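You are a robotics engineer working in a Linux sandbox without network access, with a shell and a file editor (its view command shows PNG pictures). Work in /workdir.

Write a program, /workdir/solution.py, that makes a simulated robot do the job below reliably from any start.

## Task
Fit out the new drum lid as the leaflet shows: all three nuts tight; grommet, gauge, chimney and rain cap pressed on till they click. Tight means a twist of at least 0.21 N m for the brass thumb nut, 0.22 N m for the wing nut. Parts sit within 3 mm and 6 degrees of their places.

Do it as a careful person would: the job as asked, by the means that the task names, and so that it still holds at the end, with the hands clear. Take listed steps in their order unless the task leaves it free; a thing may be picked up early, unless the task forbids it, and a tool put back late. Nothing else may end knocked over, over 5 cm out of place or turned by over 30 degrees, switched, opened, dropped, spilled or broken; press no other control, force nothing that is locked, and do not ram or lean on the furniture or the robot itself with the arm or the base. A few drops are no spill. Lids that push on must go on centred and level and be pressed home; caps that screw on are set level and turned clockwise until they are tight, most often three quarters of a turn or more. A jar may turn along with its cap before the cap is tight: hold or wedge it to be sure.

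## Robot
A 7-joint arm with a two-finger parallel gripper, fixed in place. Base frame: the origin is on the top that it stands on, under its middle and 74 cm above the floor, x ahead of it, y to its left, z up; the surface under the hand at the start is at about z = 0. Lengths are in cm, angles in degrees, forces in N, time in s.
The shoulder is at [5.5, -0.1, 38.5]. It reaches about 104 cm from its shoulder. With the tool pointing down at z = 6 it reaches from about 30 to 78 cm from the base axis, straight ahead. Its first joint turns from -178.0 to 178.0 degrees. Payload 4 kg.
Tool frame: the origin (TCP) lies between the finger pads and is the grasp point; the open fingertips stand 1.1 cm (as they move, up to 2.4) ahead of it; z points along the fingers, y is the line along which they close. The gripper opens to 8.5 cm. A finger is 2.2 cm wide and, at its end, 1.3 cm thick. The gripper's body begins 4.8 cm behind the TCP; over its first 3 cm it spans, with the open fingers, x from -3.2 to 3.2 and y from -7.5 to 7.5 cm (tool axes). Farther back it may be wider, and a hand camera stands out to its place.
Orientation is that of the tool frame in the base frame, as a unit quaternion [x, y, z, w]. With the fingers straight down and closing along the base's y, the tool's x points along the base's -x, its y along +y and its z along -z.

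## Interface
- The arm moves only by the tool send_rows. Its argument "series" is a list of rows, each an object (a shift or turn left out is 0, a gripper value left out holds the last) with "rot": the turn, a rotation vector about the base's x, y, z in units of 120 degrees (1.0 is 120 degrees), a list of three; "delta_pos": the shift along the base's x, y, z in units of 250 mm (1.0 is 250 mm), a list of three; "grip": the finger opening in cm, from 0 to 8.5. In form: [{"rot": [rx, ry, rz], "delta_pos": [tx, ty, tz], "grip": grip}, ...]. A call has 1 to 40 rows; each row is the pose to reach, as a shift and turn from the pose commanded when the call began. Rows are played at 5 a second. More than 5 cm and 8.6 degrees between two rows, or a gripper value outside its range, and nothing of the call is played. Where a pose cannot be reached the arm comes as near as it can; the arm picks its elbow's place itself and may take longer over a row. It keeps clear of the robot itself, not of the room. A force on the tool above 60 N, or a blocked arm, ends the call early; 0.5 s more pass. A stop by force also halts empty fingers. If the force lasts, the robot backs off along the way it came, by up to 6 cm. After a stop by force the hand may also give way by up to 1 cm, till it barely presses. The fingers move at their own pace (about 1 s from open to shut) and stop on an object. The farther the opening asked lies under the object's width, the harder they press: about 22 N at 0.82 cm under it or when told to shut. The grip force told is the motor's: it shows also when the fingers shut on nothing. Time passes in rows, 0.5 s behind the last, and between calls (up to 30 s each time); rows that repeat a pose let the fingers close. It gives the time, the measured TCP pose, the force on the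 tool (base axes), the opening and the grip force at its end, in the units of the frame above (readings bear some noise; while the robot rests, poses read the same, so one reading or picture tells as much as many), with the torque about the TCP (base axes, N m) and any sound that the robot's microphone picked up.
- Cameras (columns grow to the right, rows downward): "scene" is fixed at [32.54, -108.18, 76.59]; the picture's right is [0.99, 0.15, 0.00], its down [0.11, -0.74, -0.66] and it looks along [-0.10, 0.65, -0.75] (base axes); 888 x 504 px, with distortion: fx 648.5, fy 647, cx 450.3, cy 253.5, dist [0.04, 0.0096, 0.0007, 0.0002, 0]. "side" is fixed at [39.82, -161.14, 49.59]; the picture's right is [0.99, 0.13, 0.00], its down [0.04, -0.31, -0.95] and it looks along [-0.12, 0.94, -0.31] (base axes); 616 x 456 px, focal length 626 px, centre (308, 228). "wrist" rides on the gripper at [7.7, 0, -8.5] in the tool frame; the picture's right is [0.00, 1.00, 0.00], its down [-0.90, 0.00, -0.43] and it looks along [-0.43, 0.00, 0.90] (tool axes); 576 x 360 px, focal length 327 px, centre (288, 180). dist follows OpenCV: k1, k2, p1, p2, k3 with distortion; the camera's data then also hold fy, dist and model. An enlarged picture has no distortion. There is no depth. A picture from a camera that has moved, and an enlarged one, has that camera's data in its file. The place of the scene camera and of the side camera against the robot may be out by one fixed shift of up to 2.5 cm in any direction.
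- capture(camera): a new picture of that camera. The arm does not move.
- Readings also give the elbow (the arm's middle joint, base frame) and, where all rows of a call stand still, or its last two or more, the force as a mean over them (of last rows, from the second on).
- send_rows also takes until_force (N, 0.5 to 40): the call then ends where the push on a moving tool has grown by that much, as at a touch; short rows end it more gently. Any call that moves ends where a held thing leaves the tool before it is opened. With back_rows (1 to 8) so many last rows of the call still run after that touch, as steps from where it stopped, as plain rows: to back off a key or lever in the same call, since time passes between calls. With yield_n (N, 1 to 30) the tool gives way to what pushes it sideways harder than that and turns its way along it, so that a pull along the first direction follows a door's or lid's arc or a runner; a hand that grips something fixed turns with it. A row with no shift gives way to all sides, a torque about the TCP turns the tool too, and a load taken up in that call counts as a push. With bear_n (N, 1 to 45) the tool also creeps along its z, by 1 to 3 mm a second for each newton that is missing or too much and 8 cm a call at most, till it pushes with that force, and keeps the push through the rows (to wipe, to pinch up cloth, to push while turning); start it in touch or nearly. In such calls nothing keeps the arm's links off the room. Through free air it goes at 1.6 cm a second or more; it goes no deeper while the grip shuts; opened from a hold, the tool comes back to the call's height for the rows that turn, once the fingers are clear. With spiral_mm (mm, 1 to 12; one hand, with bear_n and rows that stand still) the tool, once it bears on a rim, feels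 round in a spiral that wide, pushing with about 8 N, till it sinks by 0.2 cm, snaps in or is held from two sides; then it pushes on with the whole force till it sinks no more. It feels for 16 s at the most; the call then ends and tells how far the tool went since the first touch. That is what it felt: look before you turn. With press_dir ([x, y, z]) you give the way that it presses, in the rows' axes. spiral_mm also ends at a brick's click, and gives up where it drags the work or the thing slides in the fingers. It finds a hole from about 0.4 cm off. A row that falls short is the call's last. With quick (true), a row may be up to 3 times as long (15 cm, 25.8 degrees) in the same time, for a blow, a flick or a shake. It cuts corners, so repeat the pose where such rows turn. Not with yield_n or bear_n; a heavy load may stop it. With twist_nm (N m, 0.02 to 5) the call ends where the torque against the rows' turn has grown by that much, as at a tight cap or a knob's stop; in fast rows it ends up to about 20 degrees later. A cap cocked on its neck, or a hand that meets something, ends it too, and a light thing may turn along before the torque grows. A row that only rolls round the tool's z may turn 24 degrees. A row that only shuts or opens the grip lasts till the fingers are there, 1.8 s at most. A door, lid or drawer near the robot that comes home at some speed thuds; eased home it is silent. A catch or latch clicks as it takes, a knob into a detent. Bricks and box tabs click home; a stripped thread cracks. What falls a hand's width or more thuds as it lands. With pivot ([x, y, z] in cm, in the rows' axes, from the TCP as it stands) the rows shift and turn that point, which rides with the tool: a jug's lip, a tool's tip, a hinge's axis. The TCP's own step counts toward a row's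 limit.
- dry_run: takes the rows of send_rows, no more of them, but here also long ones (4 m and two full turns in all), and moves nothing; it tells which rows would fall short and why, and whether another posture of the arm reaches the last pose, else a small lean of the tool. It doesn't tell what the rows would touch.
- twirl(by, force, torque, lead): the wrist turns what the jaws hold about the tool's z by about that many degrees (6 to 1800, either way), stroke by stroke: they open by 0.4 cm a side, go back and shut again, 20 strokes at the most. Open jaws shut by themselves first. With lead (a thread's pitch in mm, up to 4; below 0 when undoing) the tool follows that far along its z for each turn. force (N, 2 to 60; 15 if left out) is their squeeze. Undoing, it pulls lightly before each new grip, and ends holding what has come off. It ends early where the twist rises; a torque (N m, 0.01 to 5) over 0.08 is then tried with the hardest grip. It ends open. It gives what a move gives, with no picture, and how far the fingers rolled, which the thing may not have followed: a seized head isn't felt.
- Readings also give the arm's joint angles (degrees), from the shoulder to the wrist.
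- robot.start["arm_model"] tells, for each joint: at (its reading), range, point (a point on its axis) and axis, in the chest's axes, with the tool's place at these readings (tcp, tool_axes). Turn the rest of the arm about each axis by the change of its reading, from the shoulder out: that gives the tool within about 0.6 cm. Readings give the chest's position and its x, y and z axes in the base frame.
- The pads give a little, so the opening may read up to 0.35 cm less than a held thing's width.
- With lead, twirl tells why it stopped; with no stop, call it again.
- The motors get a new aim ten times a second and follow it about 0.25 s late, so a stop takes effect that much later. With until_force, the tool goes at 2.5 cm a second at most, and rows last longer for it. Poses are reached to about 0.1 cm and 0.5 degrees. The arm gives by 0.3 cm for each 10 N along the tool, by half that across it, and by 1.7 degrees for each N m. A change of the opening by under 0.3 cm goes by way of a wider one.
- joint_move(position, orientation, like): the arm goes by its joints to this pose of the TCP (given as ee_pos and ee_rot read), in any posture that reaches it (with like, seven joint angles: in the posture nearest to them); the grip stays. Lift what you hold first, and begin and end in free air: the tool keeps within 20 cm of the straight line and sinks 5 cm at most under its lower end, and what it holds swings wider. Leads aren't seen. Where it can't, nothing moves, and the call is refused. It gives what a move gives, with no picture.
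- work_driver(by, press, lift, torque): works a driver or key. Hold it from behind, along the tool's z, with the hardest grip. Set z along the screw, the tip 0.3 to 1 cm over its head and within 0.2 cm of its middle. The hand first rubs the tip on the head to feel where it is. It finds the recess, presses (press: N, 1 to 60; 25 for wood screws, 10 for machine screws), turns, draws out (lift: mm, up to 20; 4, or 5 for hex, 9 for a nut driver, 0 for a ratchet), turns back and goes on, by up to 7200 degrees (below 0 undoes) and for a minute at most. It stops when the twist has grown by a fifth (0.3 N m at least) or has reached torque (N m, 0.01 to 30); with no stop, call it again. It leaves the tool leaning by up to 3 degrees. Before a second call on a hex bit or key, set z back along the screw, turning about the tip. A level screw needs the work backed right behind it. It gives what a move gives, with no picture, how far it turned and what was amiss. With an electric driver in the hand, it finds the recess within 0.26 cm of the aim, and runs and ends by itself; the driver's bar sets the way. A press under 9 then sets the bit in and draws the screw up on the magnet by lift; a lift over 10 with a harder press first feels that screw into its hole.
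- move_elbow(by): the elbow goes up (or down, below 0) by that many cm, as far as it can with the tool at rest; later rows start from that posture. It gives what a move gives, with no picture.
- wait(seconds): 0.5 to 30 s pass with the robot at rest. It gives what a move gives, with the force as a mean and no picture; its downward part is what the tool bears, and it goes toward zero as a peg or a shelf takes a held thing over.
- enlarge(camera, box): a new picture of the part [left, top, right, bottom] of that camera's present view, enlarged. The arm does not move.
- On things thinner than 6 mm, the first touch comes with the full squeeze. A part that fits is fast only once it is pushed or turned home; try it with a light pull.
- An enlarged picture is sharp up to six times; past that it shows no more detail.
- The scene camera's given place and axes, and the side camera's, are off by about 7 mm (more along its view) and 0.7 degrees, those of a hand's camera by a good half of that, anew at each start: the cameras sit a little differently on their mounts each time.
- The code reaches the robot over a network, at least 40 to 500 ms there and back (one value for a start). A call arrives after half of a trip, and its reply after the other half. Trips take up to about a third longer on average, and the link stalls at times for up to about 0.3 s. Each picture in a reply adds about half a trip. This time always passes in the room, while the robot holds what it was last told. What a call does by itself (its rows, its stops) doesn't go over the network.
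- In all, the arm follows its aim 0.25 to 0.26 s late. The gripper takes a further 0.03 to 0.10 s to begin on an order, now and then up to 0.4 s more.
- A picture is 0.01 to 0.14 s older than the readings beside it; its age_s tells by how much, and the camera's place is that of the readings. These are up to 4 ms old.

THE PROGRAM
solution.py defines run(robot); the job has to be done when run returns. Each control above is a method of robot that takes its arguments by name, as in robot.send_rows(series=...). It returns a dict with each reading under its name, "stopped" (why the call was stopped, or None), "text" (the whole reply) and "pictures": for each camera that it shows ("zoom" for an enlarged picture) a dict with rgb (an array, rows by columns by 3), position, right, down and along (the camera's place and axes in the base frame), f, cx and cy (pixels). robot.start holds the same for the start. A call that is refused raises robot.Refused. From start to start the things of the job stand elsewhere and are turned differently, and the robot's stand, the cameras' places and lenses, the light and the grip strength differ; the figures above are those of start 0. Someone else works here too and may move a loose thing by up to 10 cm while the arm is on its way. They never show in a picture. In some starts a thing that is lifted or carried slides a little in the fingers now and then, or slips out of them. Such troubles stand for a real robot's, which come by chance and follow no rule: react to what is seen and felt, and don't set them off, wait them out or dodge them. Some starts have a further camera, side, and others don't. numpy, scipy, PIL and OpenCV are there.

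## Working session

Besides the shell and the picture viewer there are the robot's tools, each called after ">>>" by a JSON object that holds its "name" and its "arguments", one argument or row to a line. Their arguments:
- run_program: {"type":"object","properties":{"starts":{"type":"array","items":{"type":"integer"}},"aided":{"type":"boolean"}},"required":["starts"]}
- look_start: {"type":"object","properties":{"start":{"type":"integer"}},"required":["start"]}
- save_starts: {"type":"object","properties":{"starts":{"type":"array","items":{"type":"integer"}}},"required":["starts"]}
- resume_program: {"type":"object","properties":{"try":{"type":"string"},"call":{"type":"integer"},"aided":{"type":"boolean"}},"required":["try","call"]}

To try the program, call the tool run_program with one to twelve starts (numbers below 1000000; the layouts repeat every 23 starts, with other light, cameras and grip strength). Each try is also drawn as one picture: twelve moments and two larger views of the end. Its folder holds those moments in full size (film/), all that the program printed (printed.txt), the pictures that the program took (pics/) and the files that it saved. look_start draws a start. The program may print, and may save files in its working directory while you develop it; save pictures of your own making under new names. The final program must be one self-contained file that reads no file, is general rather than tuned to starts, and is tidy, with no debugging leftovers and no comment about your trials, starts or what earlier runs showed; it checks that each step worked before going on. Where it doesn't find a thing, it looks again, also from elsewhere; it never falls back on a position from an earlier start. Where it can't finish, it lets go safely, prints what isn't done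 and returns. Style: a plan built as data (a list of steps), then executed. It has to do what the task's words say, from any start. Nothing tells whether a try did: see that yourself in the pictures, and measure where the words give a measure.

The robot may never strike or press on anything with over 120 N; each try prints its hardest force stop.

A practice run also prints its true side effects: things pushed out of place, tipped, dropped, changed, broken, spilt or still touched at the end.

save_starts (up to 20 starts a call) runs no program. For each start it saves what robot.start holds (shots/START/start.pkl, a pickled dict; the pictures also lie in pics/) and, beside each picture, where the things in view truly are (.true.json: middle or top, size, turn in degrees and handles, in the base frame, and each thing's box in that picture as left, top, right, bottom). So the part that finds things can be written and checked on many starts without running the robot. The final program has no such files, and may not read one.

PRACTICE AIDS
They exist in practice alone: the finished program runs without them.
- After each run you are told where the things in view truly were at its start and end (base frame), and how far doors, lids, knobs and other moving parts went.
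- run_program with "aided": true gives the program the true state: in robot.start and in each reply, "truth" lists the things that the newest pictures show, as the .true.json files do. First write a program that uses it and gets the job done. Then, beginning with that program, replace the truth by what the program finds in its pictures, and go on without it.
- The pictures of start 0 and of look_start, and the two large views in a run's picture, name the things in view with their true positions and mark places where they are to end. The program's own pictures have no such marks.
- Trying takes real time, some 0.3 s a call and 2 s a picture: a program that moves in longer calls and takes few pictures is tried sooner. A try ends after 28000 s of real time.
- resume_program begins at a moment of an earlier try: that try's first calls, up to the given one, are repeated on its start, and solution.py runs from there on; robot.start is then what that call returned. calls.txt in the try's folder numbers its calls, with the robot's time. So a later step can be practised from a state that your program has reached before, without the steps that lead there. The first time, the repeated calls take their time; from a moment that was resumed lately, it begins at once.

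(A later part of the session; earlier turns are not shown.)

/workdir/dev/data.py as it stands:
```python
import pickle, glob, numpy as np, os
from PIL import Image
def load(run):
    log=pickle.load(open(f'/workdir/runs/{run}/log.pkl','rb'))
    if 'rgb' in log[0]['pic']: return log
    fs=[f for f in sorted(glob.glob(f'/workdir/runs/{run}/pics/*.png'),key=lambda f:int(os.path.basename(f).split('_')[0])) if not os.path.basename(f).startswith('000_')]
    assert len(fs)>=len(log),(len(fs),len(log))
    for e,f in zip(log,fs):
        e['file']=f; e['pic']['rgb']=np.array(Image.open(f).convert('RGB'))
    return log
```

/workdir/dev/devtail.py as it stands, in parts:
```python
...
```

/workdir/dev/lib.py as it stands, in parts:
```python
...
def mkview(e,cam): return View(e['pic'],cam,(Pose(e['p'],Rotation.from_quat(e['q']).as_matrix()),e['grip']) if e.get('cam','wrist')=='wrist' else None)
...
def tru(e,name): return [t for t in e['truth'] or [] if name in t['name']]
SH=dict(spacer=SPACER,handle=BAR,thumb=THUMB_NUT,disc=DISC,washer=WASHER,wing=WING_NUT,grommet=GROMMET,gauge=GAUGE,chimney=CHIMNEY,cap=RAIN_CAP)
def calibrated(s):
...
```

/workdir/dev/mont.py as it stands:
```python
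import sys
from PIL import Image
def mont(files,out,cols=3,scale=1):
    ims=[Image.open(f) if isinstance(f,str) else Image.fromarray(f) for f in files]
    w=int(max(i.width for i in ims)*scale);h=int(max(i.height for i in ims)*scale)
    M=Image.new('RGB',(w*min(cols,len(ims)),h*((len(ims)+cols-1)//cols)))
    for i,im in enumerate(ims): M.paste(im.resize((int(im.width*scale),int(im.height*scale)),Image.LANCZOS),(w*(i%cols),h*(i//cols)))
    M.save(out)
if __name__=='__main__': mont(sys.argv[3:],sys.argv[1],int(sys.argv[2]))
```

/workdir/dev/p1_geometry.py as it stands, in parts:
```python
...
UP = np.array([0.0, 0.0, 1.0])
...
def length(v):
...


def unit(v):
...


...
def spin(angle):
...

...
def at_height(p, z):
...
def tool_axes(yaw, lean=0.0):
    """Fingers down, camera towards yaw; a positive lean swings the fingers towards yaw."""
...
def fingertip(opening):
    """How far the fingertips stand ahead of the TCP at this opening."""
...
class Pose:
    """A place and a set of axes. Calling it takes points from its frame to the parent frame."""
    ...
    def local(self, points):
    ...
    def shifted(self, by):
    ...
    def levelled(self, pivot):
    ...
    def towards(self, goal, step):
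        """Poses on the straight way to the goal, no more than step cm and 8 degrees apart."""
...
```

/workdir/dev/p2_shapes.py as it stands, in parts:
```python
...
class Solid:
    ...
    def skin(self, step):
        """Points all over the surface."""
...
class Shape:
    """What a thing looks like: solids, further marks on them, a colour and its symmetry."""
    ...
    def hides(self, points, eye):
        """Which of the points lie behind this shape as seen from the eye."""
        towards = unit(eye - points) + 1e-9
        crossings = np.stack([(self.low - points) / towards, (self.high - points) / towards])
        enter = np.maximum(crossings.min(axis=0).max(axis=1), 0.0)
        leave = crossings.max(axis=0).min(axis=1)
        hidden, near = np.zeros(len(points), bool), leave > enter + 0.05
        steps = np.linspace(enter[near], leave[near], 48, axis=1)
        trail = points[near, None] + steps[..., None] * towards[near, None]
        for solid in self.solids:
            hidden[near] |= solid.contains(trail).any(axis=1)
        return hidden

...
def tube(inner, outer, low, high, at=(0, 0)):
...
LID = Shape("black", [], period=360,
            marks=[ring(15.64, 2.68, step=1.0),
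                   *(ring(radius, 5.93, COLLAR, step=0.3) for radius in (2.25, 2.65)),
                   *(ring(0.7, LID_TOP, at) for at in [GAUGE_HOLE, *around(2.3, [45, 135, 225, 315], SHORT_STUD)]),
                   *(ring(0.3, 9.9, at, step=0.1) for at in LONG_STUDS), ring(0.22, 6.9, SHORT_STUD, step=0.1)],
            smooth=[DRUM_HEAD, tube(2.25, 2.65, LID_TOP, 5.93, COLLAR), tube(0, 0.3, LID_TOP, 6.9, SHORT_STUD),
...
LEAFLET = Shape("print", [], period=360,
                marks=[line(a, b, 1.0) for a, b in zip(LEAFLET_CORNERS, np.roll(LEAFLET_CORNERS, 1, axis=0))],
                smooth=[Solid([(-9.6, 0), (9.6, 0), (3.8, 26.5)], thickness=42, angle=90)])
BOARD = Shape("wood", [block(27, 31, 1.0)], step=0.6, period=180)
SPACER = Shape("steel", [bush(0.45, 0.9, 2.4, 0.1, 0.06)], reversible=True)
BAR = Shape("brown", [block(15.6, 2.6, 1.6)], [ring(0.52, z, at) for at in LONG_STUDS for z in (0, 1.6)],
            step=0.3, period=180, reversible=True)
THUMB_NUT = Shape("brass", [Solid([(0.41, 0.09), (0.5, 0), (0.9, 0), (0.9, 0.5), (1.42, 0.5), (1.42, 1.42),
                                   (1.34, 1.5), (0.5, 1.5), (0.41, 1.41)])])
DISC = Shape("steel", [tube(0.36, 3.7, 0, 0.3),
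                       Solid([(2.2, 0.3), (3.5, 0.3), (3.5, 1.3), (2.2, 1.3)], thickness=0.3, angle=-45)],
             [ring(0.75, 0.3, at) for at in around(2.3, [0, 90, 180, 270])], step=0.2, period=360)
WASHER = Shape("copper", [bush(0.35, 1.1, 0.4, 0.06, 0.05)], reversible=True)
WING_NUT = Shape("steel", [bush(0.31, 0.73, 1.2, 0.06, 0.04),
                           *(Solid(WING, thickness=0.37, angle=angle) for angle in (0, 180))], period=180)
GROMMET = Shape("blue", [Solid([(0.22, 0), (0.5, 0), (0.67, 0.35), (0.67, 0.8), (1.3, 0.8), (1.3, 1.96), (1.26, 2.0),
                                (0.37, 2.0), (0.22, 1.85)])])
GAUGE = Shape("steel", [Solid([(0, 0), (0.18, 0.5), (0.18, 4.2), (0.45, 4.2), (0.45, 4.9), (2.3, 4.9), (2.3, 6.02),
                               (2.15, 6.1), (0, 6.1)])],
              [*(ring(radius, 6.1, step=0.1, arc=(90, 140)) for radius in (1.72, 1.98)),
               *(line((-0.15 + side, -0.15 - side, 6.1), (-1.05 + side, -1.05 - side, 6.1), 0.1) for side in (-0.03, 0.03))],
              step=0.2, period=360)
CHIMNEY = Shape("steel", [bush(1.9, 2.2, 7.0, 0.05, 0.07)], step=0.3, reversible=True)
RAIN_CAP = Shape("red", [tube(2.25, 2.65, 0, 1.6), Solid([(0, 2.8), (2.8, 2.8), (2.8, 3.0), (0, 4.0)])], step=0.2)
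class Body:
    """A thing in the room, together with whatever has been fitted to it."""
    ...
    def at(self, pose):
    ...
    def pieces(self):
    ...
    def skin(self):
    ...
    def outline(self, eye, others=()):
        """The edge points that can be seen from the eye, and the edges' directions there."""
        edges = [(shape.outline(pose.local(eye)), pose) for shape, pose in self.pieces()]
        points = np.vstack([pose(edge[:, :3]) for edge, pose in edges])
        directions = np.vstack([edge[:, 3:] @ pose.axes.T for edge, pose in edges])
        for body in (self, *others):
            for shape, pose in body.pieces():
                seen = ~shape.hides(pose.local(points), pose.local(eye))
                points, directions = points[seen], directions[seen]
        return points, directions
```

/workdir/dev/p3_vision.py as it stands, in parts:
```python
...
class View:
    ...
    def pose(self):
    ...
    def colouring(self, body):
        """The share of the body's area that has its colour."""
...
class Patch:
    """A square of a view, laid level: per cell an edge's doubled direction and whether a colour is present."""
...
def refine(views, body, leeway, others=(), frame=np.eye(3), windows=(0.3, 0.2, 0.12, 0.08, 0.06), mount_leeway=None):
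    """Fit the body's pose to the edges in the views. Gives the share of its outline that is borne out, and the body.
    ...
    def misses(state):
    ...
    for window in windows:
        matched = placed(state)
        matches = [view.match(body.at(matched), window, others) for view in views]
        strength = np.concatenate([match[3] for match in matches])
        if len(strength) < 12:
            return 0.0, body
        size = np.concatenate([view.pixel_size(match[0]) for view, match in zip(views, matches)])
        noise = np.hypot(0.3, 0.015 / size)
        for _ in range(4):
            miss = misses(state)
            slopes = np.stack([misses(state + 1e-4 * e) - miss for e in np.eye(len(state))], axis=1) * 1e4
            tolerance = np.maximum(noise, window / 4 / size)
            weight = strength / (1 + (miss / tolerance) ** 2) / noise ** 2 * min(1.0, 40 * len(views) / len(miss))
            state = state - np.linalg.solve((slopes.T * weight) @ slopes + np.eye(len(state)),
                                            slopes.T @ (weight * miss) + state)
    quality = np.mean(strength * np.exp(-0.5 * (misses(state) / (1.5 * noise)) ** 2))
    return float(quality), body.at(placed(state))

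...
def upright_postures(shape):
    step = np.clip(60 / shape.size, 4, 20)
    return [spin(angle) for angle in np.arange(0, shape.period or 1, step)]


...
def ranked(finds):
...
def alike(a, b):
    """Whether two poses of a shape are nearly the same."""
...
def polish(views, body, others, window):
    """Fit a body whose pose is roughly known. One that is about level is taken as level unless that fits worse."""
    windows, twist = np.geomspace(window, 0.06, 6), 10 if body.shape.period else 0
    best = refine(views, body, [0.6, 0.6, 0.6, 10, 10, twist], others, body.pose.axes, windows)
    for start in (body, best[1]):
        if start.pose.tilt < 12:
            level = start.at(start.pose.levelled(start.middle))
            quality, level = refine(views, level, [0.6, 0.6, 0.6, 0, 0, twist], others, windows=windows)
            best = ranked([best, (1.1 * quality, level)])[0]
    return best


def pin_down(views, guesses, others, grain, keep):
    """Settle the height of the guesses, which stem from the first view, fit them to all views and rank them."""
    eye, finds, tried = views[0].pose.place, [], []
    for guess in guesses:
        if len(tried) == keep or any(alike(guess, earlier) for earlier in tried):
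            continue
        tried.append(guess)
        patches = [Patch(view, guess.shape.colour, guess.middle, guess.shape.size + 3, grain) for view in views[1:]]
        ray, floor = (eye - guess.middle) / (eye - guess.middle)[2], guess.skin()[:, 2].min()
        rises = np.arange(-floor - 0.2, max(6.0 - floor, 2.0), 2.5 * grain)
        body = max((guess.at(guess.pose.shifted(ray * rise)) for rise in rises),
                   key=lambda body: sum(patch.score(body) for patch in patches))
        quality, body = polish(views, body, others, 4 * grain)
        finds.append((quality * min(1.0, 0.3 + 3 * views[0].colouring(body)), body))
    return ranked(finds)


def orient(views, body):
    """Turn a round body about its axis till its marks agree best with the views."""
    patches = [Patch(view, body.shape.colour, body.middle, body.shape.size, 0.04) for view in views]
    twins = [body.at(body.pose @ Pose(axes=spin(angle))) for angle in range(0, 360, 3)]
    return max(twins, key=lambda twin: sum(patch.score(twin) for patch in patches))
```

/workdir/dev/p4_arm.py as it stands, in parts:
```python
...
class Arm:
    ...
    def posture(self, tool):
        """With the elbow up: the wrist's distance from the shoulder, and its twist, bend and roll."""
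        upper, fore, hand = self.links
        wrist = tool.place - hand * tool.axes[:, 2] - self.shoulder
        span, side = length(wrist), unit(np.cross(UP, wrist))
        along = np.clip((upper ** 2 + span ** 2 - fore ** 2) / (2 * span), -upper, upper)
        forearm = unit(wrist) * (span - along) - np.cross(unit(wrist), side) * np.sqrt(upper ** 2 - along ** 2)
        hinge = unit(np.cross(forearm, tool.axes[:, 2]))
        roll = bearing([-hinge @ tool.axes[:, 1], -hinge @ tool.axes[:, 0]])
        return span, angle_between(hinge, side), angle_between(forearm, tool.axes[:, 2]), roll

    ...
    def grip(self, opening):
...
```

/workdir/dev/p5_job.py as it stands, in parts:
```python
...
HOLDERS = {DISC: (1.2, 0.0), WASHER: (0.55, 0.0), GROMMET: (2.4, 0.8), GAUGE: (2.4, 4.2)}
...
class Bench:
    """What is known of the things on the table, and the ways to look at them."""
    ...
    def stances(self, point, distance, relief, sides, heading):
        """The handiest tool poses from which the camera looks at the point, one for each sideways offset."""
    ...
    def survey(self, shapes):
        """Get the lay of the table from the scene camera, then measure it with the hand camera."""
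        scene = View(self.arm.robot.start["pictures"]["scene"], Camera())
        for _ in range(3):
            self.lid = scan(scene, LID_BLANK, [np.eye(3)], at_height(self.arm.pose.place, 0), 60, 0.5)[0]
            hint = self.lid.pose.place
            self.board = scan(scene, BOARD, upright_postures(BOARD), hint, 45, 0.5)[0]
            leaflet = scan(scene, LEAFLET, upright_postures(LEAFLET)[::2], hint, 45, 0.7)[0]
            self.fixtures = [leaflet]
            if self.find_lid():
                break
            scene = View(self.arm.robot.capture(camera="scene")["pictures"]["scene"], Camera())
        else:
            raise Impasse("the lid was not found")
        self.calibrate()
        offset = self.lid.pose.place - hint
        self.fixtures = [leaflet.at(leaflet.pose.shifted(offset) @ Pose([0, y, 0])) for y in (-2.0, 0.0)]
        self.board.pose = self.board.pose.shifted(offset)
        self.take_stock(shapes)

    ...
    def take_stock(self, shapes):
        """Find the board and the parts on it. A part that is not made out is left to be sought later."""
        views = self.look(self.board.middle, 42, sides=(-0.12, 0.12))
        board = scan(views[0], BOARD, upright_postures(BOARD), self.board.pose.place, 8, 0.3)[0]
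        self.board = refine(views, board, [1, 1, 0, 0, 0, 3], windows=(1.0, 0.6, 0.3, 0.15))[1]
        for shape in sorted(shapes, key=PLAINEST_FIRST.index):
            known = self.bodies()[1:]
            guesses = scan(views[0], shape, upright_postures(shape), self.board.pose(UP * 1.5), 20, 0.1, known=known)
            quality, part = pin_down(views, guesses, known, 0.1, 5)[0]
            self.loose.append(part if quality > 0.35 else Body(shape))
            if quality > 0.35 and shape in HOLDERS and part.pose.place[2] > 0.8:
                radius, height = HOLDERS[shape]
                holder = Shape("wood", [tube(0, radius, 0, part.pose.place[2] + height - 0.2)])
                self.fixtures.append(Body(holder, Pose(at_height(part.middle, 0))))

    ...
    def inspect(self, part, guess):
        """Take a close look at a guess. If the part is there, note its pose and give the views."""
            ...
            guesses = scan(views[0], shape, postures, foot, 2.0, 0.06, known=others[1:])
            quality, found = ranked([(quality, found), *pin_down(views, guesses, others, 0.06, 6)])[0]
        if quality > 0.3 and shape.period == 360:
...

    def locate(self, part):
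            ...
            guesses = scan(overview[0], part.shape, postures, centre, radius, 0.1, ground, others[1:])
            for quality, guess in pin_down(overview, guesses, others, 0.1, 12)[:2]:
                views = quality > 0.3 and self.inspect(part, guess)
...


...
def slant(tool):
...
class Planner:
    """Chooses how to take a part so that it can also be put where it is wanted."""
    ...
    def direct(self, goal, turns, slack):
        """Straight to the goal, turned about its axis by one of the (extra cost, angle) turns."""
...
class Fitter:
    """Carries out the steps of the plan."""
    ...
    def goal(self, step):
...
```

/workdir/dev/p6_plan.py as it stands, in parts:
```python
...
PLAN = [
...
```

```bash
            near = arm.picture((arm.pose @ held)(UP * (part.shape.high[2] - 2.5) / 2), 0.5 * part.shape.size + 2.0)
            if not bench.follow_lid([arm.picture(), near], [self.check_hold(near)]):
                if not bench.find_lid():
                    raise Trouble("the lid is no longer where it was")
                relief = bench.relief(but=part)
                continue
            seated = (self.goal(step) @ target @ self.held[1].inverse()).shifted(at_height(probe, 0))
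            arm.settle(seated.raised(rise + 0.35))
            left = self.sink(seated.place[2] - 0.3, seated.place[2] + rise - 0.8) - seated.place[2]
            if left < max(step.thread + 0.15, 0.5):
                return
        raise Trouble("the part would not go on")

    def sink(self, bottom, inside):
        """Lower the hand, giving way to sideways forces, till it gets no farther. Gives the height reached."""
        arm, idle, level = self.arm, self.arm.force(), np.inf
        axes, way = arm.pose.axes, arm.pose.place
        for depth, step in ((inside, 0.1), (bottom + 0.8, 0.3), (bottom, 0.1)):
            while arm.pose.place[2] > max(depth, bottom) + 0.05:
                if not arm.feel(Pose(at_height(way, max(depth, bottom)), axes), step, 4.0):
                    break
                if arm.pose.place[2] > level - 0.06:
                    return arm.pose.place[2]
                level, way = arm.pose.place[2], arm.pose.place + 0.02 * (arm.force() - idle)
        return arm.pose.place[2]

    def press(self):
        """Push the held part home. Tells whether it clicked or else withstands a light pull."""
        arm = self.arm
        for force in (24.0, 36.0):
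            arm.feel(arm.pose.raised(-1.6), 0.1, force)
            if any(sound in "".join(arm.sounds) for sound in ("click", "snap", "pop")):
                return True
        return False

    def let_go(self):
        """Open the fingers just enough and draw them off upwards."""
        (part, held), self.held = self.held, None
        part.pose = self.arm.pose @ held
        self.arm.grip(self.arm.opening + GAPE)
        self.arm.move(self.arm.pose.raised(2.0), 1.0)

    def set_down(self, tool):
        """Put the held part down with the hand at about this pose."""
        relief = self.bench.relief(but=self.held[0])
        self.arm.travel(tool.raised(relief.headroom(tool, self.arm.opening, self.arm.load)), relief)
        if not self.arm.feel(tool.raised(0.5), 0.4, 4.0):
            self.arm.feel(tool.raised(-1.0), 0.1, 2.5)
        self.let_go()

    def back_off(self):
        """After trouble, put a part that is still held back where it came from."""
        try:
            if self.arm.holding:
                self.set_down(self.origin)
        except Trouble as trouble:
            print(f"while putting a part back: {trouble}")
        if self.held:
            (part, held), self.held = self.held, None
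            part.pose = self.arm.pose @ held

    def tighten(self, step):
        """Turn a nut down its stud in half turns till the twist rises, then draw it up slowly."""
        arm, bench, nut = self.arm, self.bench, self.placed[step.spot]
        grip, opening = GRIPS[nut.shape][0], 2 * nut.shape.high[0] + 1.1
        if not bench.follow_lid(bench.look(self.goal(step).place, 22, sides=[0])) and not bench.find_lid():
            raise Impasse("the lid was not found")
        place = self.goal(step)(UP * (step.tips + fingertip(grip.width)))
        outward = arm.azimuth(place)
        yaw = outward + 20 + wrap((bench.lid.pose @ nut.pose).yaw - outward - 20, 180) if nut.shape.period else outward + 60
        arm.travel(Pose(place + UP * 3.5, tool_axes(yaw)), bench.relief(), opening)
        arm.feel(Pose(place, tool_axes(yaw)), 0.3, 4.0)
        for _ in range(30):
            arm.settle(Pose(place, tool_axes(yaw)))
            arm.grip(0.0)
            if abs(arm.opening - grip.width) > 0.6:
                print('grip', arm.opening)
            start, sweep = arm.roll, min(arm.roll + 90, 180.0)
            arm.move(arm.pose.raised(-0.1))
            if self.twist(sweep, 20.0, 0.12) and self.twist(40.0, 2.0, 0.32) and self.twist(20.0, 2.0, 0.32):
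                arm.grip(opening)
                arm.move(arm.pose.raised(4.0), 1.0)
                return
            yaw += arm.roll - start + 180
            arm.grip(opening)
            self.twist(-180.0, 22.0, None)
        raise Impasse("the nut does not get tight")

    def twist(self, angle, step, torque):
        """Roll the hand clockwise about its own axis. Tells whether the twist rose by the torque."""
        here, count = self.arm.pose, int(np.ceil(abs(angle) / step))
        poses = [here @ Pose(axes=spin(angle * k / count)) for k in range(1, count + 1)]
        if torque is None:
            return self.arm.follow(poses)
        return self.arm.follow(poses, twist_nm=torque)


E
cat > p6_plan.py <<'E'
# ------------------------------------------------------------------ the plan

@dataclass(frozen=True)
class Step:
    """One step of the leaflet. Heights are those of the part's foot in the lid's frame."""
    name: str
    action: object
    shape: Shape
    spot: tuple
    seat: float
    mouth: float = 0.0      # where the part first meets its stud or hole
    thread: float = 0.0     # how far above its seat a nut may rest before it is turned
    period: int = 0         # the part has to be lined up with the lid, to a multiple of this angle
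    press: bool = False
    tips: float = 0.0       # how far above its seat the fingertips take a nut to turn it


PLAN = [
    Step("first spacer", Fitter.fit, SPACER, LONG_STUDS[0], seat=4.5, mouth=9.9),
    Step("second spacer", Fitter.fit, SPACER, LONG_STUDS[1], seat=4.5, mouth=9.9),
    Step("handle bar", Fitter.fit, BAR, (0.0, 0.0), seat=6.9, mouth=9.9, period=180),
    Step("first thumb nut", Fitter.fit, THUMB_NUT, LONG_STUDS[0], seat=8.5, mouth=9.9, thread=0.9),
    Step("tightening the first thumb nut", Fitter.tighten, THUMB_NUT, LONG_STUDS[0], seat=8.5, tips=0.45),
    Step("second thumb nut", Fitter.fit, THUMB_NUT, LONG_STUDS[1], seat=8.5, mouth=9.9, thread=0.9),
    Step("tightening the second thumb nut", Fitter.tighten, THUMB_NUT, LONG_STUDS[1], seat=8.5, tips=0.45),
    Step("damper disc", Fitter.fit, DISC, SHORT_STUD, seat=4.5, mouth=6.9, period=360),
    Step("washer", Fitter.fit, WASHER, SHORT_STUD, seat=4.8, mouth=6.9),
    Step("wing nut", Fitter.fit, WING_NUT, SHORT_STUD, seat=5.2, mouth=6.9, thread=1.2),
    Step("tightening the wing nut", Fitter.tighten, WING_NUT, SHORT_STUD, seat=5.2, tips=0.78),
    Step("grommet", Fitter.fit, GROMMET, GAUGE_HOLE, seat=3.7, mouth=4.5, press=True),
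    Step("gauge", Fitter.fit, GAUGE, GAUGE_HOLE, seat=1.5, mouth=5.7, press=True),
    Step("chimney", Fitter.fit, CHIMNEY, COLLAR, seat=4.5, mouth=5.93, press=True),
    Step("rain cap", Fitter.fit, RAIN_CAP, COLLAR, seat=10.3, mouth=11.5, press=True),
]


def run(robot):
    fitter, to_do = Fitter(robot), list(PLAN)
    try:
        fitter.bench.survey([step.shape for step in PLAN if step.action is Fitter.fit])
        while to_do:
            to_do[0].action(fitter, to_do[0])
            to_do.pop(0)
    except (Trouble, Impasse, robot.Refused) as reason:
        print(f"Stopped: {reason}. Not done: {', '.join(step.name for step in to_do)}.")
    fitter.arm.move(fitter.arm.pose.raised(8.0))
E
cat > devtail.py <<'E'


# ---- development only
import pickle as _pickle, time as _time, traceback as _tb
np.set_printoptions(suppress=True, precision=2, linewidth=200)
_T = None
def _log(*a): print(*a, file=_T, flush=True)
def _d(b): return f"{b.pose.place} tilt {b.pose.tilt:.1f} yaw {b.pose.yaw:.1f}" if b is not None and b.pose else None
_NAMES = {SPACER:'spacer',BAR:'handle',THUMB_NUT:'thumb',DISC:'disc',WASHER:'washer',WING_NUT:'wing',GROMMET:'grommet',GAUGE:'gauge',CHIMNEY:'chimney',RAIN_CAP:'cap',LID:'new drum lid',BOARD:'board'}
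class _Rec:
    def __init__(s, robot): s._r = robot; s.start = robot.start; s.Refused = robot.Refused; s.last = robot.start; s.log = []; s.truth = []; s.n = 0
    def __getattr__(s, name):
        def call(**kw):
            s.n += 1
            r = getattr(s._r, name)(**kw)
            if 'ee_pos' in r:
                s.last = r
                _log('   ', s.n, name[:4], len(kw.get('series', [])), *[f'{k[:5]}={v}' for k, v in kw.items() if k != 'series'], 't', r['t'], r['ee_pos'], 'F', r.get('mean force', r['ft_force']), r['wrist_torque'], 'g', r['grip_width'], r['finger_force'], [round(j) for j in r['joint angles']], r.get('heard', ''), (r['stopped'] or '')[:50], *[k for k in r if 'reach' in k])
            for cam, pic in r.get('pictures', {}).items():
                s.truth = r.get('truth') or []
                s.log.append(dict(tag=_tag[0], n=s.n, cam=kw.get('camera'), pic={k: v for k, v in pic.items() if k != 'rgb'}, p=s.last['ee_pos'], q=s.last['ee_rot'], grip=s.last['grip_width'], truth=r.get('truth'), t=s.last['t']))
                _log('   ', s.n, 'picture', len(s.log) - 1, cam)
                _pickle.dump(s.log, open('log.pkl', 'wb'))
            return r
        return call
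_tag = ['']; _R = [None]; _F = [None]
def _truth(b):
    T = [t for t in _R[0].truth if _NAMES.get(b.shape, '?') in t['name']]
    if not T or not b.pose: return ''
    t = min(T, key=lambda t: length(np.array(t['centre']) - b.middle))
    return f"| true-est {np.array(t['centre']) - b.middle} tilt {t.get('tilt')} yaw {t.get('yaw')}"
def _wrap(owner, name, after):
    f = getattr(owner, name) if owner else globals()[name]
    def g(*a, **k):
        t0 = _time.process_time(); r = f(*a, **k); m = after(r, *a, **k)
        if m: _log(name, m, f'[{_time.process_time() - t0:.1f}s]')
        return r
    setattr(owner, name, g) if owner else globals().__setitem__(name, g)
_depth = [0]
_pd = pin_down
def pin_down(*a, **k):
    _depth[0] += 1; t0 = _time.process_time(); r = _pd(*a, **k); _depth[0] -= 1
    _log('pin_down', _NAMES[r[0][1].shape], *[f'{q:.2f} {b.middle.round(1)} t{b.pose.tilt:.0f};' for q, b in r[:3]], _truth(r[0][1]), f'[{_time.process_time() - t0:.1f}s]'); return r
_wrap(None, 'polish', lambda r, *a, **k: not _depth[0] and f'{_NAMES[r[1].shape]} q {r[0]:.2f} {_d(r[1])} {_truth(r[1])}')
_wrap(None, 'scan', lambda r, *a, **k: f'{len(a[2])} postures')
_rf = refine
def refine(views, body, leeway, *a, **k):
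    r = _rf(views, body, leeway, *a, **k)
    if body.shape is LID or list(leeway[:3]) in ([0.1] * 3, [0.2] * 3, [0.05, 0.03, 0.05]):
        _log('refine', _NAMES[body.shape], leeway[:3], f'q {r[0]:.2f} moved {r[1].pose.place - body.pose.place} {rotvec_of(r[1].pose.axes @ body.pose.axes.T)}', _d(r[1]), _truth(r[1]))
    return r
_wrap(Planner, 'best', lambda r, *a, **k: f'lean {r[0].lean} heading {r[0].heading:.0f} w {r[0].grip.width} hand {r[0].hand.place} cost {r[0].cost:.2f} pick {np.array(a[0].arm.posture(r[0].pose @ r[0].hand))} place {np.array(a[0].arm.posture(r[1] @ r[0].hand))} target tilt {r[1].tilt:.0f} yaw {r[1].yaw:.0f}' if r else 'none')
_wrap(Fitter, 'check_hold', lambda r, s, v: f'held {s.held[1].place} {_d(r)} {_truth(r)}')
_wrap(Fitter, 'sink', lambda r, s, b, i: f'left {r - b - 0.3:.2f}')
_wrap(Bench, 'calibrate', lambda r, s: f'mount {s.arm.camera.mount} cast {s.arm.camera.cast}')
_fi = Fitter.__init__
def _init(s, robot): _fi(s, robot); _F[0] = s
Fitter.__init__ = _init
def _stepper(f):
    def g(s, step):
        _tag[0] = step.name; _log('=====', step.name, 't', _R[0].last['t'], 'call', _R[0].n)
        _pickle.dump(dict(n=_R[0].n, mount=s.arm.camera.mount, cast=s.arm.camera.cast, lid=(s.bench.lid.pose.place, s.bench.lid.pose.axes), board=(s.bench.board.pose.place, s.bench.board.pose.axes)), open('state.pkl', 'wb'))
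        if any(w in step.name for w in _SKIP): return
        f(s, step)
    return g
_old = {Fitter.fit: _stepper(Fitter.fit), Fitter.tighten: _stepper(Fitter.tighten)}
for _s in PLAN: object.__setattr__(_s, 'action', _old[_s.action])
Fitter.fit, Fitter.tighten = _old[Fitter.fit], _old[Fitter.tighten]
_print = print
def print(*a, **k):
    _print(*a, **k)
    if 'file' not in k: _print('PRINT', *a, file=_T, flush=True)
_run = run
def run(robot):
    global _T
    _T = open('trace.txt', 'w'); _R[0] = _Rec(robot)
    try: _run(_R[0])
    except Exception: print(_tb.format_exc()[-900:])
    print('end t', _R[0].last['t'], 'calls', _R[0].n, 'cpu', round(_time.process_time()))
E
cat > build.sh <<'E'
#!/bin/bash
# usage: build.sh final | build.sh dev "extra python"
cd /workdir/dev
cat p1_geometry.py p2_shapes.py p3_vision.py p4_arm.py p5_job.py p6_plan.py > ../solution.py
if [ "$1" = dev ]; then cat devtail.py >> ../solution.py; printf '_SKIP = []\n%s\n' "$2" >> ../solution.py; fi
python3 -c "import ast;ast.parse(open('../solution.py').read())"; wc -l ../solution.py
E
chmod +x build.sh; sed -i "s/'p3_vision','p4_stub')/'p3_vision','p4_arm','p5_job','p6_plan')/" lib.py; ./build.sh dev
```

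```text
1416 ../solution.py
```

```bash
cd /workdir/dev; cat > mock.py <<'E'
from lib import *
class R:
    start=pickle.load(open('/workdir/shots/0/start.pkl','rb'))
FOOT=[(SPACER,(28.3,-53.7,1)),(SPACER,(31.8,-57.3,1)),(BAR,(28.6,-63.3,2)),(THUMB_NUT,(36.4,-61.9,1)),(THUMB_NUT,(41,-66.5,1)),(DISC,(36.1,-49.5,2.2)),(WASHER,(42.4,-55.9,2)),(WING_NUT,(37.5,-72.1,1)),(GROMMET,(48.1,-60.8,1.4)),(GAUGE,(53.7,-55.2,1.4)),(CHIMNEY,(41.4,-42.8,1)),(RAIN_CAP,(47.4,-48.8,1))]
def world(lid=(13.8,-31.8,-46)):
    f=Fitter(R()); b=f.bench
    b.lid=Body(LID,Pose([lid[0],lid[1],0],spin(lid[2]))); b.board=Body(BOARD,Pose([39.2,-56.9,0],spin(-45)))
    lf=Body(LEAFLET,Pose([44.4,-21.4,0],spin(-41))); b.fixtures=[lf,lf.at(lf.pose@Pose([0,-2,0]))]
    for sh,p in FOOT:
        b.loose.append(Body(sh,Pose(p,spin(-45))))
        if sh in HOLDERS: b.fixtures.append(Body(Shape('wood',[tube(0,HOLDERS[sh][0],0,p[2]+HOLDERS[sh][1]-.2)]),Pose(at_height(p,0))))
    return f
def choose(f,part,step):
    pl=Planner(f.bench,part); turns=[(0.0,a) for a in range(0,360,step.period or 15)]
    if part.shape is GAUGE: turns=[(6.0*bool(a),a) for _,a in turns]
    return pl,pl.direct(f.goal(step),turns,0.05 if step.press else .35)
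def show(f,c):
    if not c: return None
    g,t=c; return f'lean {g.lean} head {g.heading:.0f} w {g.grip.width} tips {g.hand(UP*fingertip(g.grip.width))[2]:.2f} cost {g.cost:.1f} pick {np.array(f.arm.posture(g.pose@g.hand)).round(0)} place {np.array(f.arm.posture(t@g.hand)).round(0)} tilt {t.tilt:.0f} yaw {t.yaw:.0f}'
if __name__=='__main__':
    f=world(); print(f.arm.links,f.arm.shoulder,f.arm.eye.place,f.arm.eye.axes)
    for p,yaw,lean in (((13.89,-35.11,26.62),-140,15),((15.43,-34.67,26.76),0,15),((53.63,-55.23,8.49),-90,0),((32.09,-52.48,30.33),-55,22)): print(np.array(f.arm.posture(Pose(p,tool_axes(yaw,lean)))))
    for step in PLAN:
        if step.action is not Fitter.fit: continue
        part=[p for p in f.bench.loose if p.shape is step.shape][0]; t0=time.time()
        pl,c=choose(f,part,step); print(step.name,show(f,c),round(time.time()-t0,1))
        for nm,pt in (('part',part.middle),('goal',f.goal(step)(part.shape.middle))):
            s=f.bench.stances(pt,max(22,1.8*part.shape.size),pl.relief,(-.2,.2),0); print('     look',nm,s[0].place,round(slant(s[0])),np.array(f.arm.posture(s[0])).round(0))
        f.bench.loose.remove(part); part.pose=Pose([*step.spot,step.seat]); f.bench.lid.fitted.append(part)
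E
python3 mock.py
```

```text
[42.08 31.44 30.95] [ 5.47 -0.11 38.46] [ 7.62  0.02 -8.31] [[-0.   -0.9  -0.43]
 [ 1.    0.   -0.  ]
 [ 0.   -0.43  0.9 ]]
[37.8  21.73 42.72 91.84]
[  39.11   20.87   46.5  -101.36]
[73.2   0.   84.59 41.14]
[ 51.57   6.17  37.35 -14.22]
first spacer lean -4 head 330 w 1.8 tips 1.06 cost 2.1 pick [61.  1. 50.  7.] place [30.  2.  9. -3.] tilt 0 yaw -46 15.2
     look part [ 24.18 -55.25  13.89] 10 [53.  1. 34. -6.]
     look goal [  5.71 -30.13  17.25] 0 [32.  0. 24. -8.]
second spacer lean 0 head 285 w 1.8 tips 1.06 cost 1.8 pick [63.  0. 51. 55.] place [38.  0. 17. 50.] tilt 0 yaw -46 12.4
     look part [ 27.72 -58.97  13.89] 10 [58.  1. 41. -5.]
     look goal [ 13.94 -38.19  17.36] 5 [38.  1. 26. -8.]
handle bar lean -4 head 0 w 2.6 tips 0.20 cost 0.3 pick [ 69.   2.  69. -23.] place [ 35.   6.  18. -22.] tilt 0 yaw -46 0.4
     look part [ 23.81 -66.58  20.35] 10 [65.  1. 58. -6.]
     look goal [  8.73 -34.62  25.25] 10 [ 34.   4.  31. -14.]
first thumb nut lean -4 head 255 w 2.85 tips 0.35 cost 0.3 pick [69.  4. 65. 83.] place [29. 14. 13. 37.] tilt 0 yaw -31 2.9
     look part [ 32.38 -63.7   13.44] 10 [64.  1. 50. -4.]
     look goal [  5.55 -29.13  20.91] 5 [ 30.   2.  25. -11.]
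second thumb nut lean 12 head 315 w 2.85 tips 0.36 cost 0.8 pick [70.  8. 54. 35.] place [ 36.  40.  18. 113.] tilt 0 yaw -91 2.1
     look part [ 36.55 -67.51  13.38] 15 [66.  1. 50. -5.]
     look goal [ 13.61 -37.23  20.94] 10 [ 35.   3.  24. -11.]
damper disc lean 0 head 270 w 7.4 tips -0.20 cost 0.0 pick [58.  0. 42. 77.] place [38.  0. 13. 50.] tilt 0 yaw -46 1.5
     look part [ 32.26 -51.66  14.54] 10 [53.  1. 35. -6.]
     look goal [  3.49 -38.67  16.81] 5 [37.  1. 24. -8.]
washer lean 0 head 285 w 2.2 tips -0.15 cost 0.0 pick [67.  0. 59. 64.] place [38.  0. 15. 35.] tilt 0 yaw -46 2.8
     look part [ 38.63 -58.17  13.89] 10 [62.  1. 47. -5.]
     look goal [  3.49 -38.67  16.66] 5 [37.  2. 24. -8.]
wing nut lean 20 head 0 w 1.45 tips 0.41 cost 2.2 pick [ 69.  12.  43. -32.] place [  38.   48.   27. -148.] tilt 0 yaw -1 0.7
     look part [ 32.58 -71.87  13.58] 20 [66.  2. 44. -5.]
     look goal [  3.42 -37.65  17.99] 10 [ 34.   5.  17. -12.]
grommet lean -12 head 120 w 2.6 tips 1.01 cost 1.8 pick [  70.   11.   60. -121.] place [ 36.  40.  19. -39.] tilt 0 yaw -91 2.4
     look part [ 44.39 -63.18  14.09] 10 [69.  1. 62. -4.]
     look goal [ 20.05 -33.78  16.36] 5 [35.  2. 21. -9.]
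gauge lean 8 head 30 w 4.6 tips 4.81 cost 0.5 pick [ 70.   5.  62. -38.] place [  32.   60.    7. -108.] tilt 0 yaw -46 3.1
     look part [ 50.26 -57.96  16.14] 10 [68.  1. 62. -4.]
     look goal [ 20.05 -33.78  16.21] 5 [35.  2. 21. -9.]
chimney lean -8 head 345 w 4.4 tips 3.81 cost 0.5 pick [60.  2. 56.  8.] place [29.  2. 15. -2.] tilt 0 yaw -46 4.8
     look part [ 37.91 -45.49  16.19] 10 [51.  2. 34. -6.]
     look goal [ 11.95 -25.81  19.55] 0 [ 29.   0.  26. -10.]
rain cap lean -8 head 330 w 5.6 tips 0.81 cost 0.5 pick [68.  4. 69. 23.] place [29.  3. 20.  5.] tilt 0 yaw -46 3.0
     look part [ 44.61 -52.3   14.66] 5 [63.  0. 55. -4.]
     look goal [ 11.95 -25.81  23.85] 0 [ 31.   0.  37. -10.]
```

```bash
cd /workdir/dev; cat > t7.py <<'E'
from lib import *
N={v:k for k,v in SH.items()}
for s in range(1,9):
    L,cam,lid=calibrated(s); V=[mkview(e,cam) for e in L if e['tag']=='board']; t0=time.time()
    class A: pass
    b=Bench(A()); b.lid=lid; b.board=Body(BOARD,Pose([41,-55,0],spin(-40))); b.look=lambda *a,**k:V
    b.take_stock([st.shape for st in PLAN if st.action is Fitter.fit]); out=[]
    for p in b.loose:
        T=tru(L[5],N[p.shape])+tru(L[6],N[p.shape])
        if not p.pose: out.append(N[p.shape]+' NONE'); continue
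        t=min(T,key=lambda t:length(np.array(t['centre'])-p.middle)); e=length(np.array(t['centre'])-p.middle)
        out.append(f"{N[p.shape]} {e:.1f}"+(f" t{p.pose.tilt:.0f}" if p.pose.tilt>1 else ''))
    print(s,*out,round(time.time()-t0),sep=', ')
E
python3 t7.py
```

```text
Still running in the background as job /tmp/bash_jobs.1000/a51082b604fe (pid 2705).
```

```bash
sleep 60; cat /tmp/bash_jobs.1000/a51082b604fe/stdout /tmp/bash_jobs.1000/a51082b604fe/stderr; top -b -n1 | head -12
```

```text
top - 09:23:45 up  1:44,  0 users,  load average: 1.07, 0.98, 0.70
Tasks: 76 total, 2 running, 74 sleep, 0 d-sleep, 0 stopped, 0 zombie
%Cpu(s): 53.7 us,  0.0 sy,  0.0 ni, 46.3 id,  0.0 wa,  0.0 hi,  0.0 si,  0.0 st 
MiB Mem :   3987.3 total,   3630.2 free,    399.7 used,    162.2 buff/cache     
MiB Swap:      0.0 total,      0.0 free,      0.0 used.   3587.5 avail Mem 

  PID USER      PR  NI    VIRT    RES    SHR S  %CPU  %MEM     TIME+ COMMAND
 2708 agent     20   0  641752 182092  53480 R 102.5   4.5  11:01.98 python3.13
    1 root      10 -10   67104  13040  10052 S   0.0   0.3   0:26.72 process_a+
    2 root      20   0       0      0      0 S   0.0   0.0   0:00.00 kthreadd
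    3 root      20   0       0      0      0 S   0.0   0.0   0:00.00 pool_work+
    4 root       0 -20       0      0      0 I   0.0   0.0   0:00.00 kworker/R+
```

```bash
kill -- -$(cat /tmp/bash_jobs.1000/a51082b604fe/pid); cd /workdir/dev; sed -i 's/roll = bearing(\[-hinge @ tool.axes\[:, 1\], -hinge @ tool.axes\[:, 0\]\])/roll = bearing([-hinge @ tool.axes[:, 1], hinge @ tool.axes[:, 0]])/' p4_arm.py; sed -i 's/for s in range(1,9):/for s in map(int,sys.argv[1:]):/' t7.py; export OMP_NUM_THREADS=1; python3 -u -m cProfile -o /tmp/prof t7.py 1; python3 -c "
import pstats; pstats.Stats('/tmp/prof').sort_stats('cumtime').print_stats(32)" | cut -c1-150 | tail -36
```

```text
1, cap 0.1, handle 0.2, disc 0.3, gauge 0.4, grommet 0.1, thumb 0.1, thumb 0.2, washer 0.2, chimney 0.2, wing 0.1, spacer 0.1, spacer 0.1, 97

   ncalls  tottime  percall  cumtime  percall filename:lineno(function)
    426/1    0.015    0.000   99.922   99.922 {built-in method builtins.exec}
        1    0.001    0.001   99.922   99.922 t7.py:1(<module>)
        1    0.041    0.041   97.378   97.378 p5_job:90(take_stock)
       13    0.086    0.007   54.657    4.204 p3_vision:226(scan)
     4860    0.887    0.000   50.452    0.010 p3_vision:148(slide)
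       12    0.007    0.001   42.539    3.545 p3_vision:265(pin_down)
     7968    1.387    0.000   40.591    0.005 p2_shapes:183(outline)
      151    0.801    0.005   34.777    0.230 p3_vision:162(refine)
       52    0.006    0.000   34.751    0.668 p3_vision:253(polish)
     6160    0.674    0.000   29.954    0.005 p3_vision:135(stencil)
    17988    6.116    0.000   27.734    0.002 p2_shapes:86(hides)
     1808    2.006    0.001   23.246    0.013 p3_vision:83(match)
     4860   21.234    0.004   21.234    0.004 {matchTemplate}
    23625    5.854    0.000   14.414    0.001 p2_shapes:33(contains)
     7968    0.115    0.000   10.033    0.001 p2_shapes:99(outline)
    18191    0.670    0.000    9.671    0.001 p3_vision:179(misses)
    42168    0.055    0.000    9.614    0.000 p2_shapes:100(<genexpr>)
     9897    1.831    0.000    9.558    0.001 p2_shapes:59(limbs)
    44218    4.061    0.000    9.033    0.000 p3_vision:44(project)
    34418    1.532    0.000    6.240    0.000 p2_shapes:3(line)
38820/35170    0.043    0.000    5.962    0.000 {built-in method builtins.max}
   343160    5.916    0.000    5.916    0.000 {method 'reduce' of 'numpy.ufunc' objects}
     1300    0.005    0.000    5.882    0.005 p3_vision:276(<lambda>)
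     1300    0.009    0.000    5.877    0.005 {built-in method builtins.sum}
     2600    0.006    0.000    5.868    0.002 p3_vision:276(<genexpr>)
     1300    0.031    0.000    5.862    0.005 p3_vision:144(score)
   127533    5.534    0.000    5.630    0.000 p1_geometry:93(local)
       65    0.195    0.003    5.092    0.078 p3_vision:109(__init__)
     2294    1.694    0.001    4.134    0.002 p3_vision:53(shows)
   117164    0.480    0.000    4.010    0.000 p1_geometry:26(length)
    70875    1.939    0.000    3.851    0.000 p2_shapes:36(<genexpr>)
    52030    0.396    0.000    3.506    0.000 p3_vision:40(pose)
```

```bash
cd /workdir/dev; python3 - <<'E'
s=open('p2_shapes.py').read()
s=s.replace('''        for body in (self, *others):
            for shape, pose in body.pieces():
                seen = ~shape.hides(pose.local(points), pose.local(eye))
                points, directions = points[seen], directions[seen]
''','''        sight = unit(self.middle - eye)
        for body in (self, *others):
            for shape, pose in body.pieces():
                if length(np.cross(pose(shape.middle) - eye, sight)) < 0.8 * (shape.size + self.shape.size):
                    seen = ~shape.hides(pose.local(points), pose.local(eye))
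                    points, directions = points[seen], directions[seen]
''')
s=s.replace('''        steps = np.linspace(enter[near], leave[near], 48, axis=1)
        trail = points[near, None] + steps[..., None] * towards[near, None]
        for solid in self.solids:
''','''        steps = enter[near, None] + (leave - enter)[near, None] * np.linspace(0, 1, 40)
        trail = points[near, None] + steps[..., None] * towards[near, None]
        for solid in self.solids if near.any() else ():
''')
open('p2_shapes.py','w').write(s)
s=open('p3_vision.py').read()
s=s.replace('''    step = np.clip(60 / shape.size, 4, 20)
    return [spin(angle) for angle in np.arange(0, shape.period or 1, step)]''','''    step, period = np.clip(60 / shape.size, 5, 20), {DISC: 90, GAUGE: 0}.get(shape, shape.period)
    return [spin(angle) for angle in np.arange(0, period or 1, step)]''')
a=s.index('def pin_down'); b=s.index('def orient')
s=s[:a]+'''def pin_down(views, guesses, others, grain, keep):
    """Settle the height of the guesses, which stem from the first view, fit the best few to all views and rank them."""
    eye, raised, tried = views[0].pose.place, [], []
    for guess in guesses:
        if len(tried) == 2 * keep or any(alike(guess, earlier) for earlier in tried):
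            continue
        tried.append(guess)
        first, second = (Patch(view, guess.shape.colour, guess.middle, guess.shape.size + 3, grain) for view in views)
        ray, floor = (eye - guess.middle) / (eye - guess.middle)[2], guess.skin()[:, 2].min()
        along = [guess.at(guess.pose.shifted(ray * rise)) for rise in np.arange(-floor - 0.2, max(6.0 - floor, 2.0), 0.3)]
        score, body = ranked([(second.score(body), body) for body in along])[0]
        raised.append((score + first.score(body), body))
    finds = [polish(views, body, others, 4 * grain) for _, body in ranked(raised)[:keep]]
    return ranked([(quality * min(1.0, 0.3 + 3 * views[0].colouring(body)), body) for quality, body in finds])


'''+s[b:]
s=s.replace('''    for start in (body, best[1]):
        if start.pose.tilt < 12:
            level = start.at(start.pose.levelled(start.middle))
            quality, level = refine(views, level, [0.6, 0.6, 0.6, 0, 0, twist], others, windows=windows)
            best = ranked([best, (1.1 * quality, level)])[0]
    return best''','''    start = min(body, best[1], key=lambda body: body.pose.tilt)
    if start.pose.tilt > 12:
        return best
    level = start.at(start.pose.levelled(start.middle))
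    quality, level = refine(views, level, [0.6, 0.6, 0.6, 0, 0, twist], others, windows=windows)
    return ranked([best, (1.1 * quality, level)])[0]''')
s=s.replace("        for _ in range(4):\n            miss = misses(state)","        for _ in range(3):\n            miss = misses(state)")
open('p3_vision.py','w').write(s)
s=open('p5_job.py').read()
s=s.replace("pin_down(views, guesses, known, 0.1, 5)[0]","pin_down(views, guesses, known, 0.1, 2)[0]").replace("others, 0.06, 6)","others, 0.06, 4)").replace("others, 0.1, 12)","others, 0.1, 6)")
open('p5_job.py','w').write(s)
E
export OMP_NUM_THREADS=1; (python3 -u t7.py 1 2 3 4 & python3 -u t7.py 5 6 7 8; wait)
```

```text
1, cap 0.1, handle 0.1, disc 0.3, gauge 0.4, grommet 0.1, thumb 0.1, thumb 0.2, washer 0.2, chimney 0.2, wing 39.1 t12, spacer 0.1, spacer 0.1, 37
5, cap 0.2, handle 0.1, disc 0.3, gauge 0.4, grommet 0.2, thumb 0.1, thumb 0.2, washer 0.3, chimney 0.2, wing 0.1, spacer 0.1, spacer 0.1, 38
2, cap 0.1, handle 0.6 t11, disc 0.2, gauge 0.1, grommet 0.1, thumb 0.1, thumb 0.2, washer 0.2, chimney 0.2, wing 0.2, spacer 0.1, spacer 0.1, 33
6, cap 0.2, handle 0.3, disc 0.4, gauge 0.3, grommet 0.2, thumb 0.2, thumb 0.2, washer 0.2, chimney 0.3, wing 0.3, spacer 0.3, spacer 0.2, 33
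3, cap 0.1, handle 0.2, disc 0.2, gauge 0.1, grommet 0.1, thumb 0.1, thumb 0.2, washer 0.2, chimney 0.1, wing 0.1, spacer 0.1, spacer 0.1, 35
7, cap 0.0, handle 0.1, disc 0.2, gauge 0.2, grommet 0.1, thumb 0.2, thumb 0.2, washer 0.2, chimney 0.1, wing 0.1, spacer 0.1, spacer 0.0, 34
4, cap 0.2, handle 0.1, disc 0.3, gauge 0.3, grommet 0.2, thumb 0.1, thumb 0.2, washer 0.4, chimney 0.2, wing 0.3, spacer 0.2, spacer 0.2, 37
8, cap 0.2, handle 0.3, disc 0.2, gauge 0.1, grommet 0.0, thumb 0.0, thumb 0.2, washer 0.3, chimney 0.2, wing 0.1, spacer 0.1, spacer 0.1, 36
```

```bash
cd /workdir/dev; ./build.sh dev
```

```text
1417 ../solution.py
```

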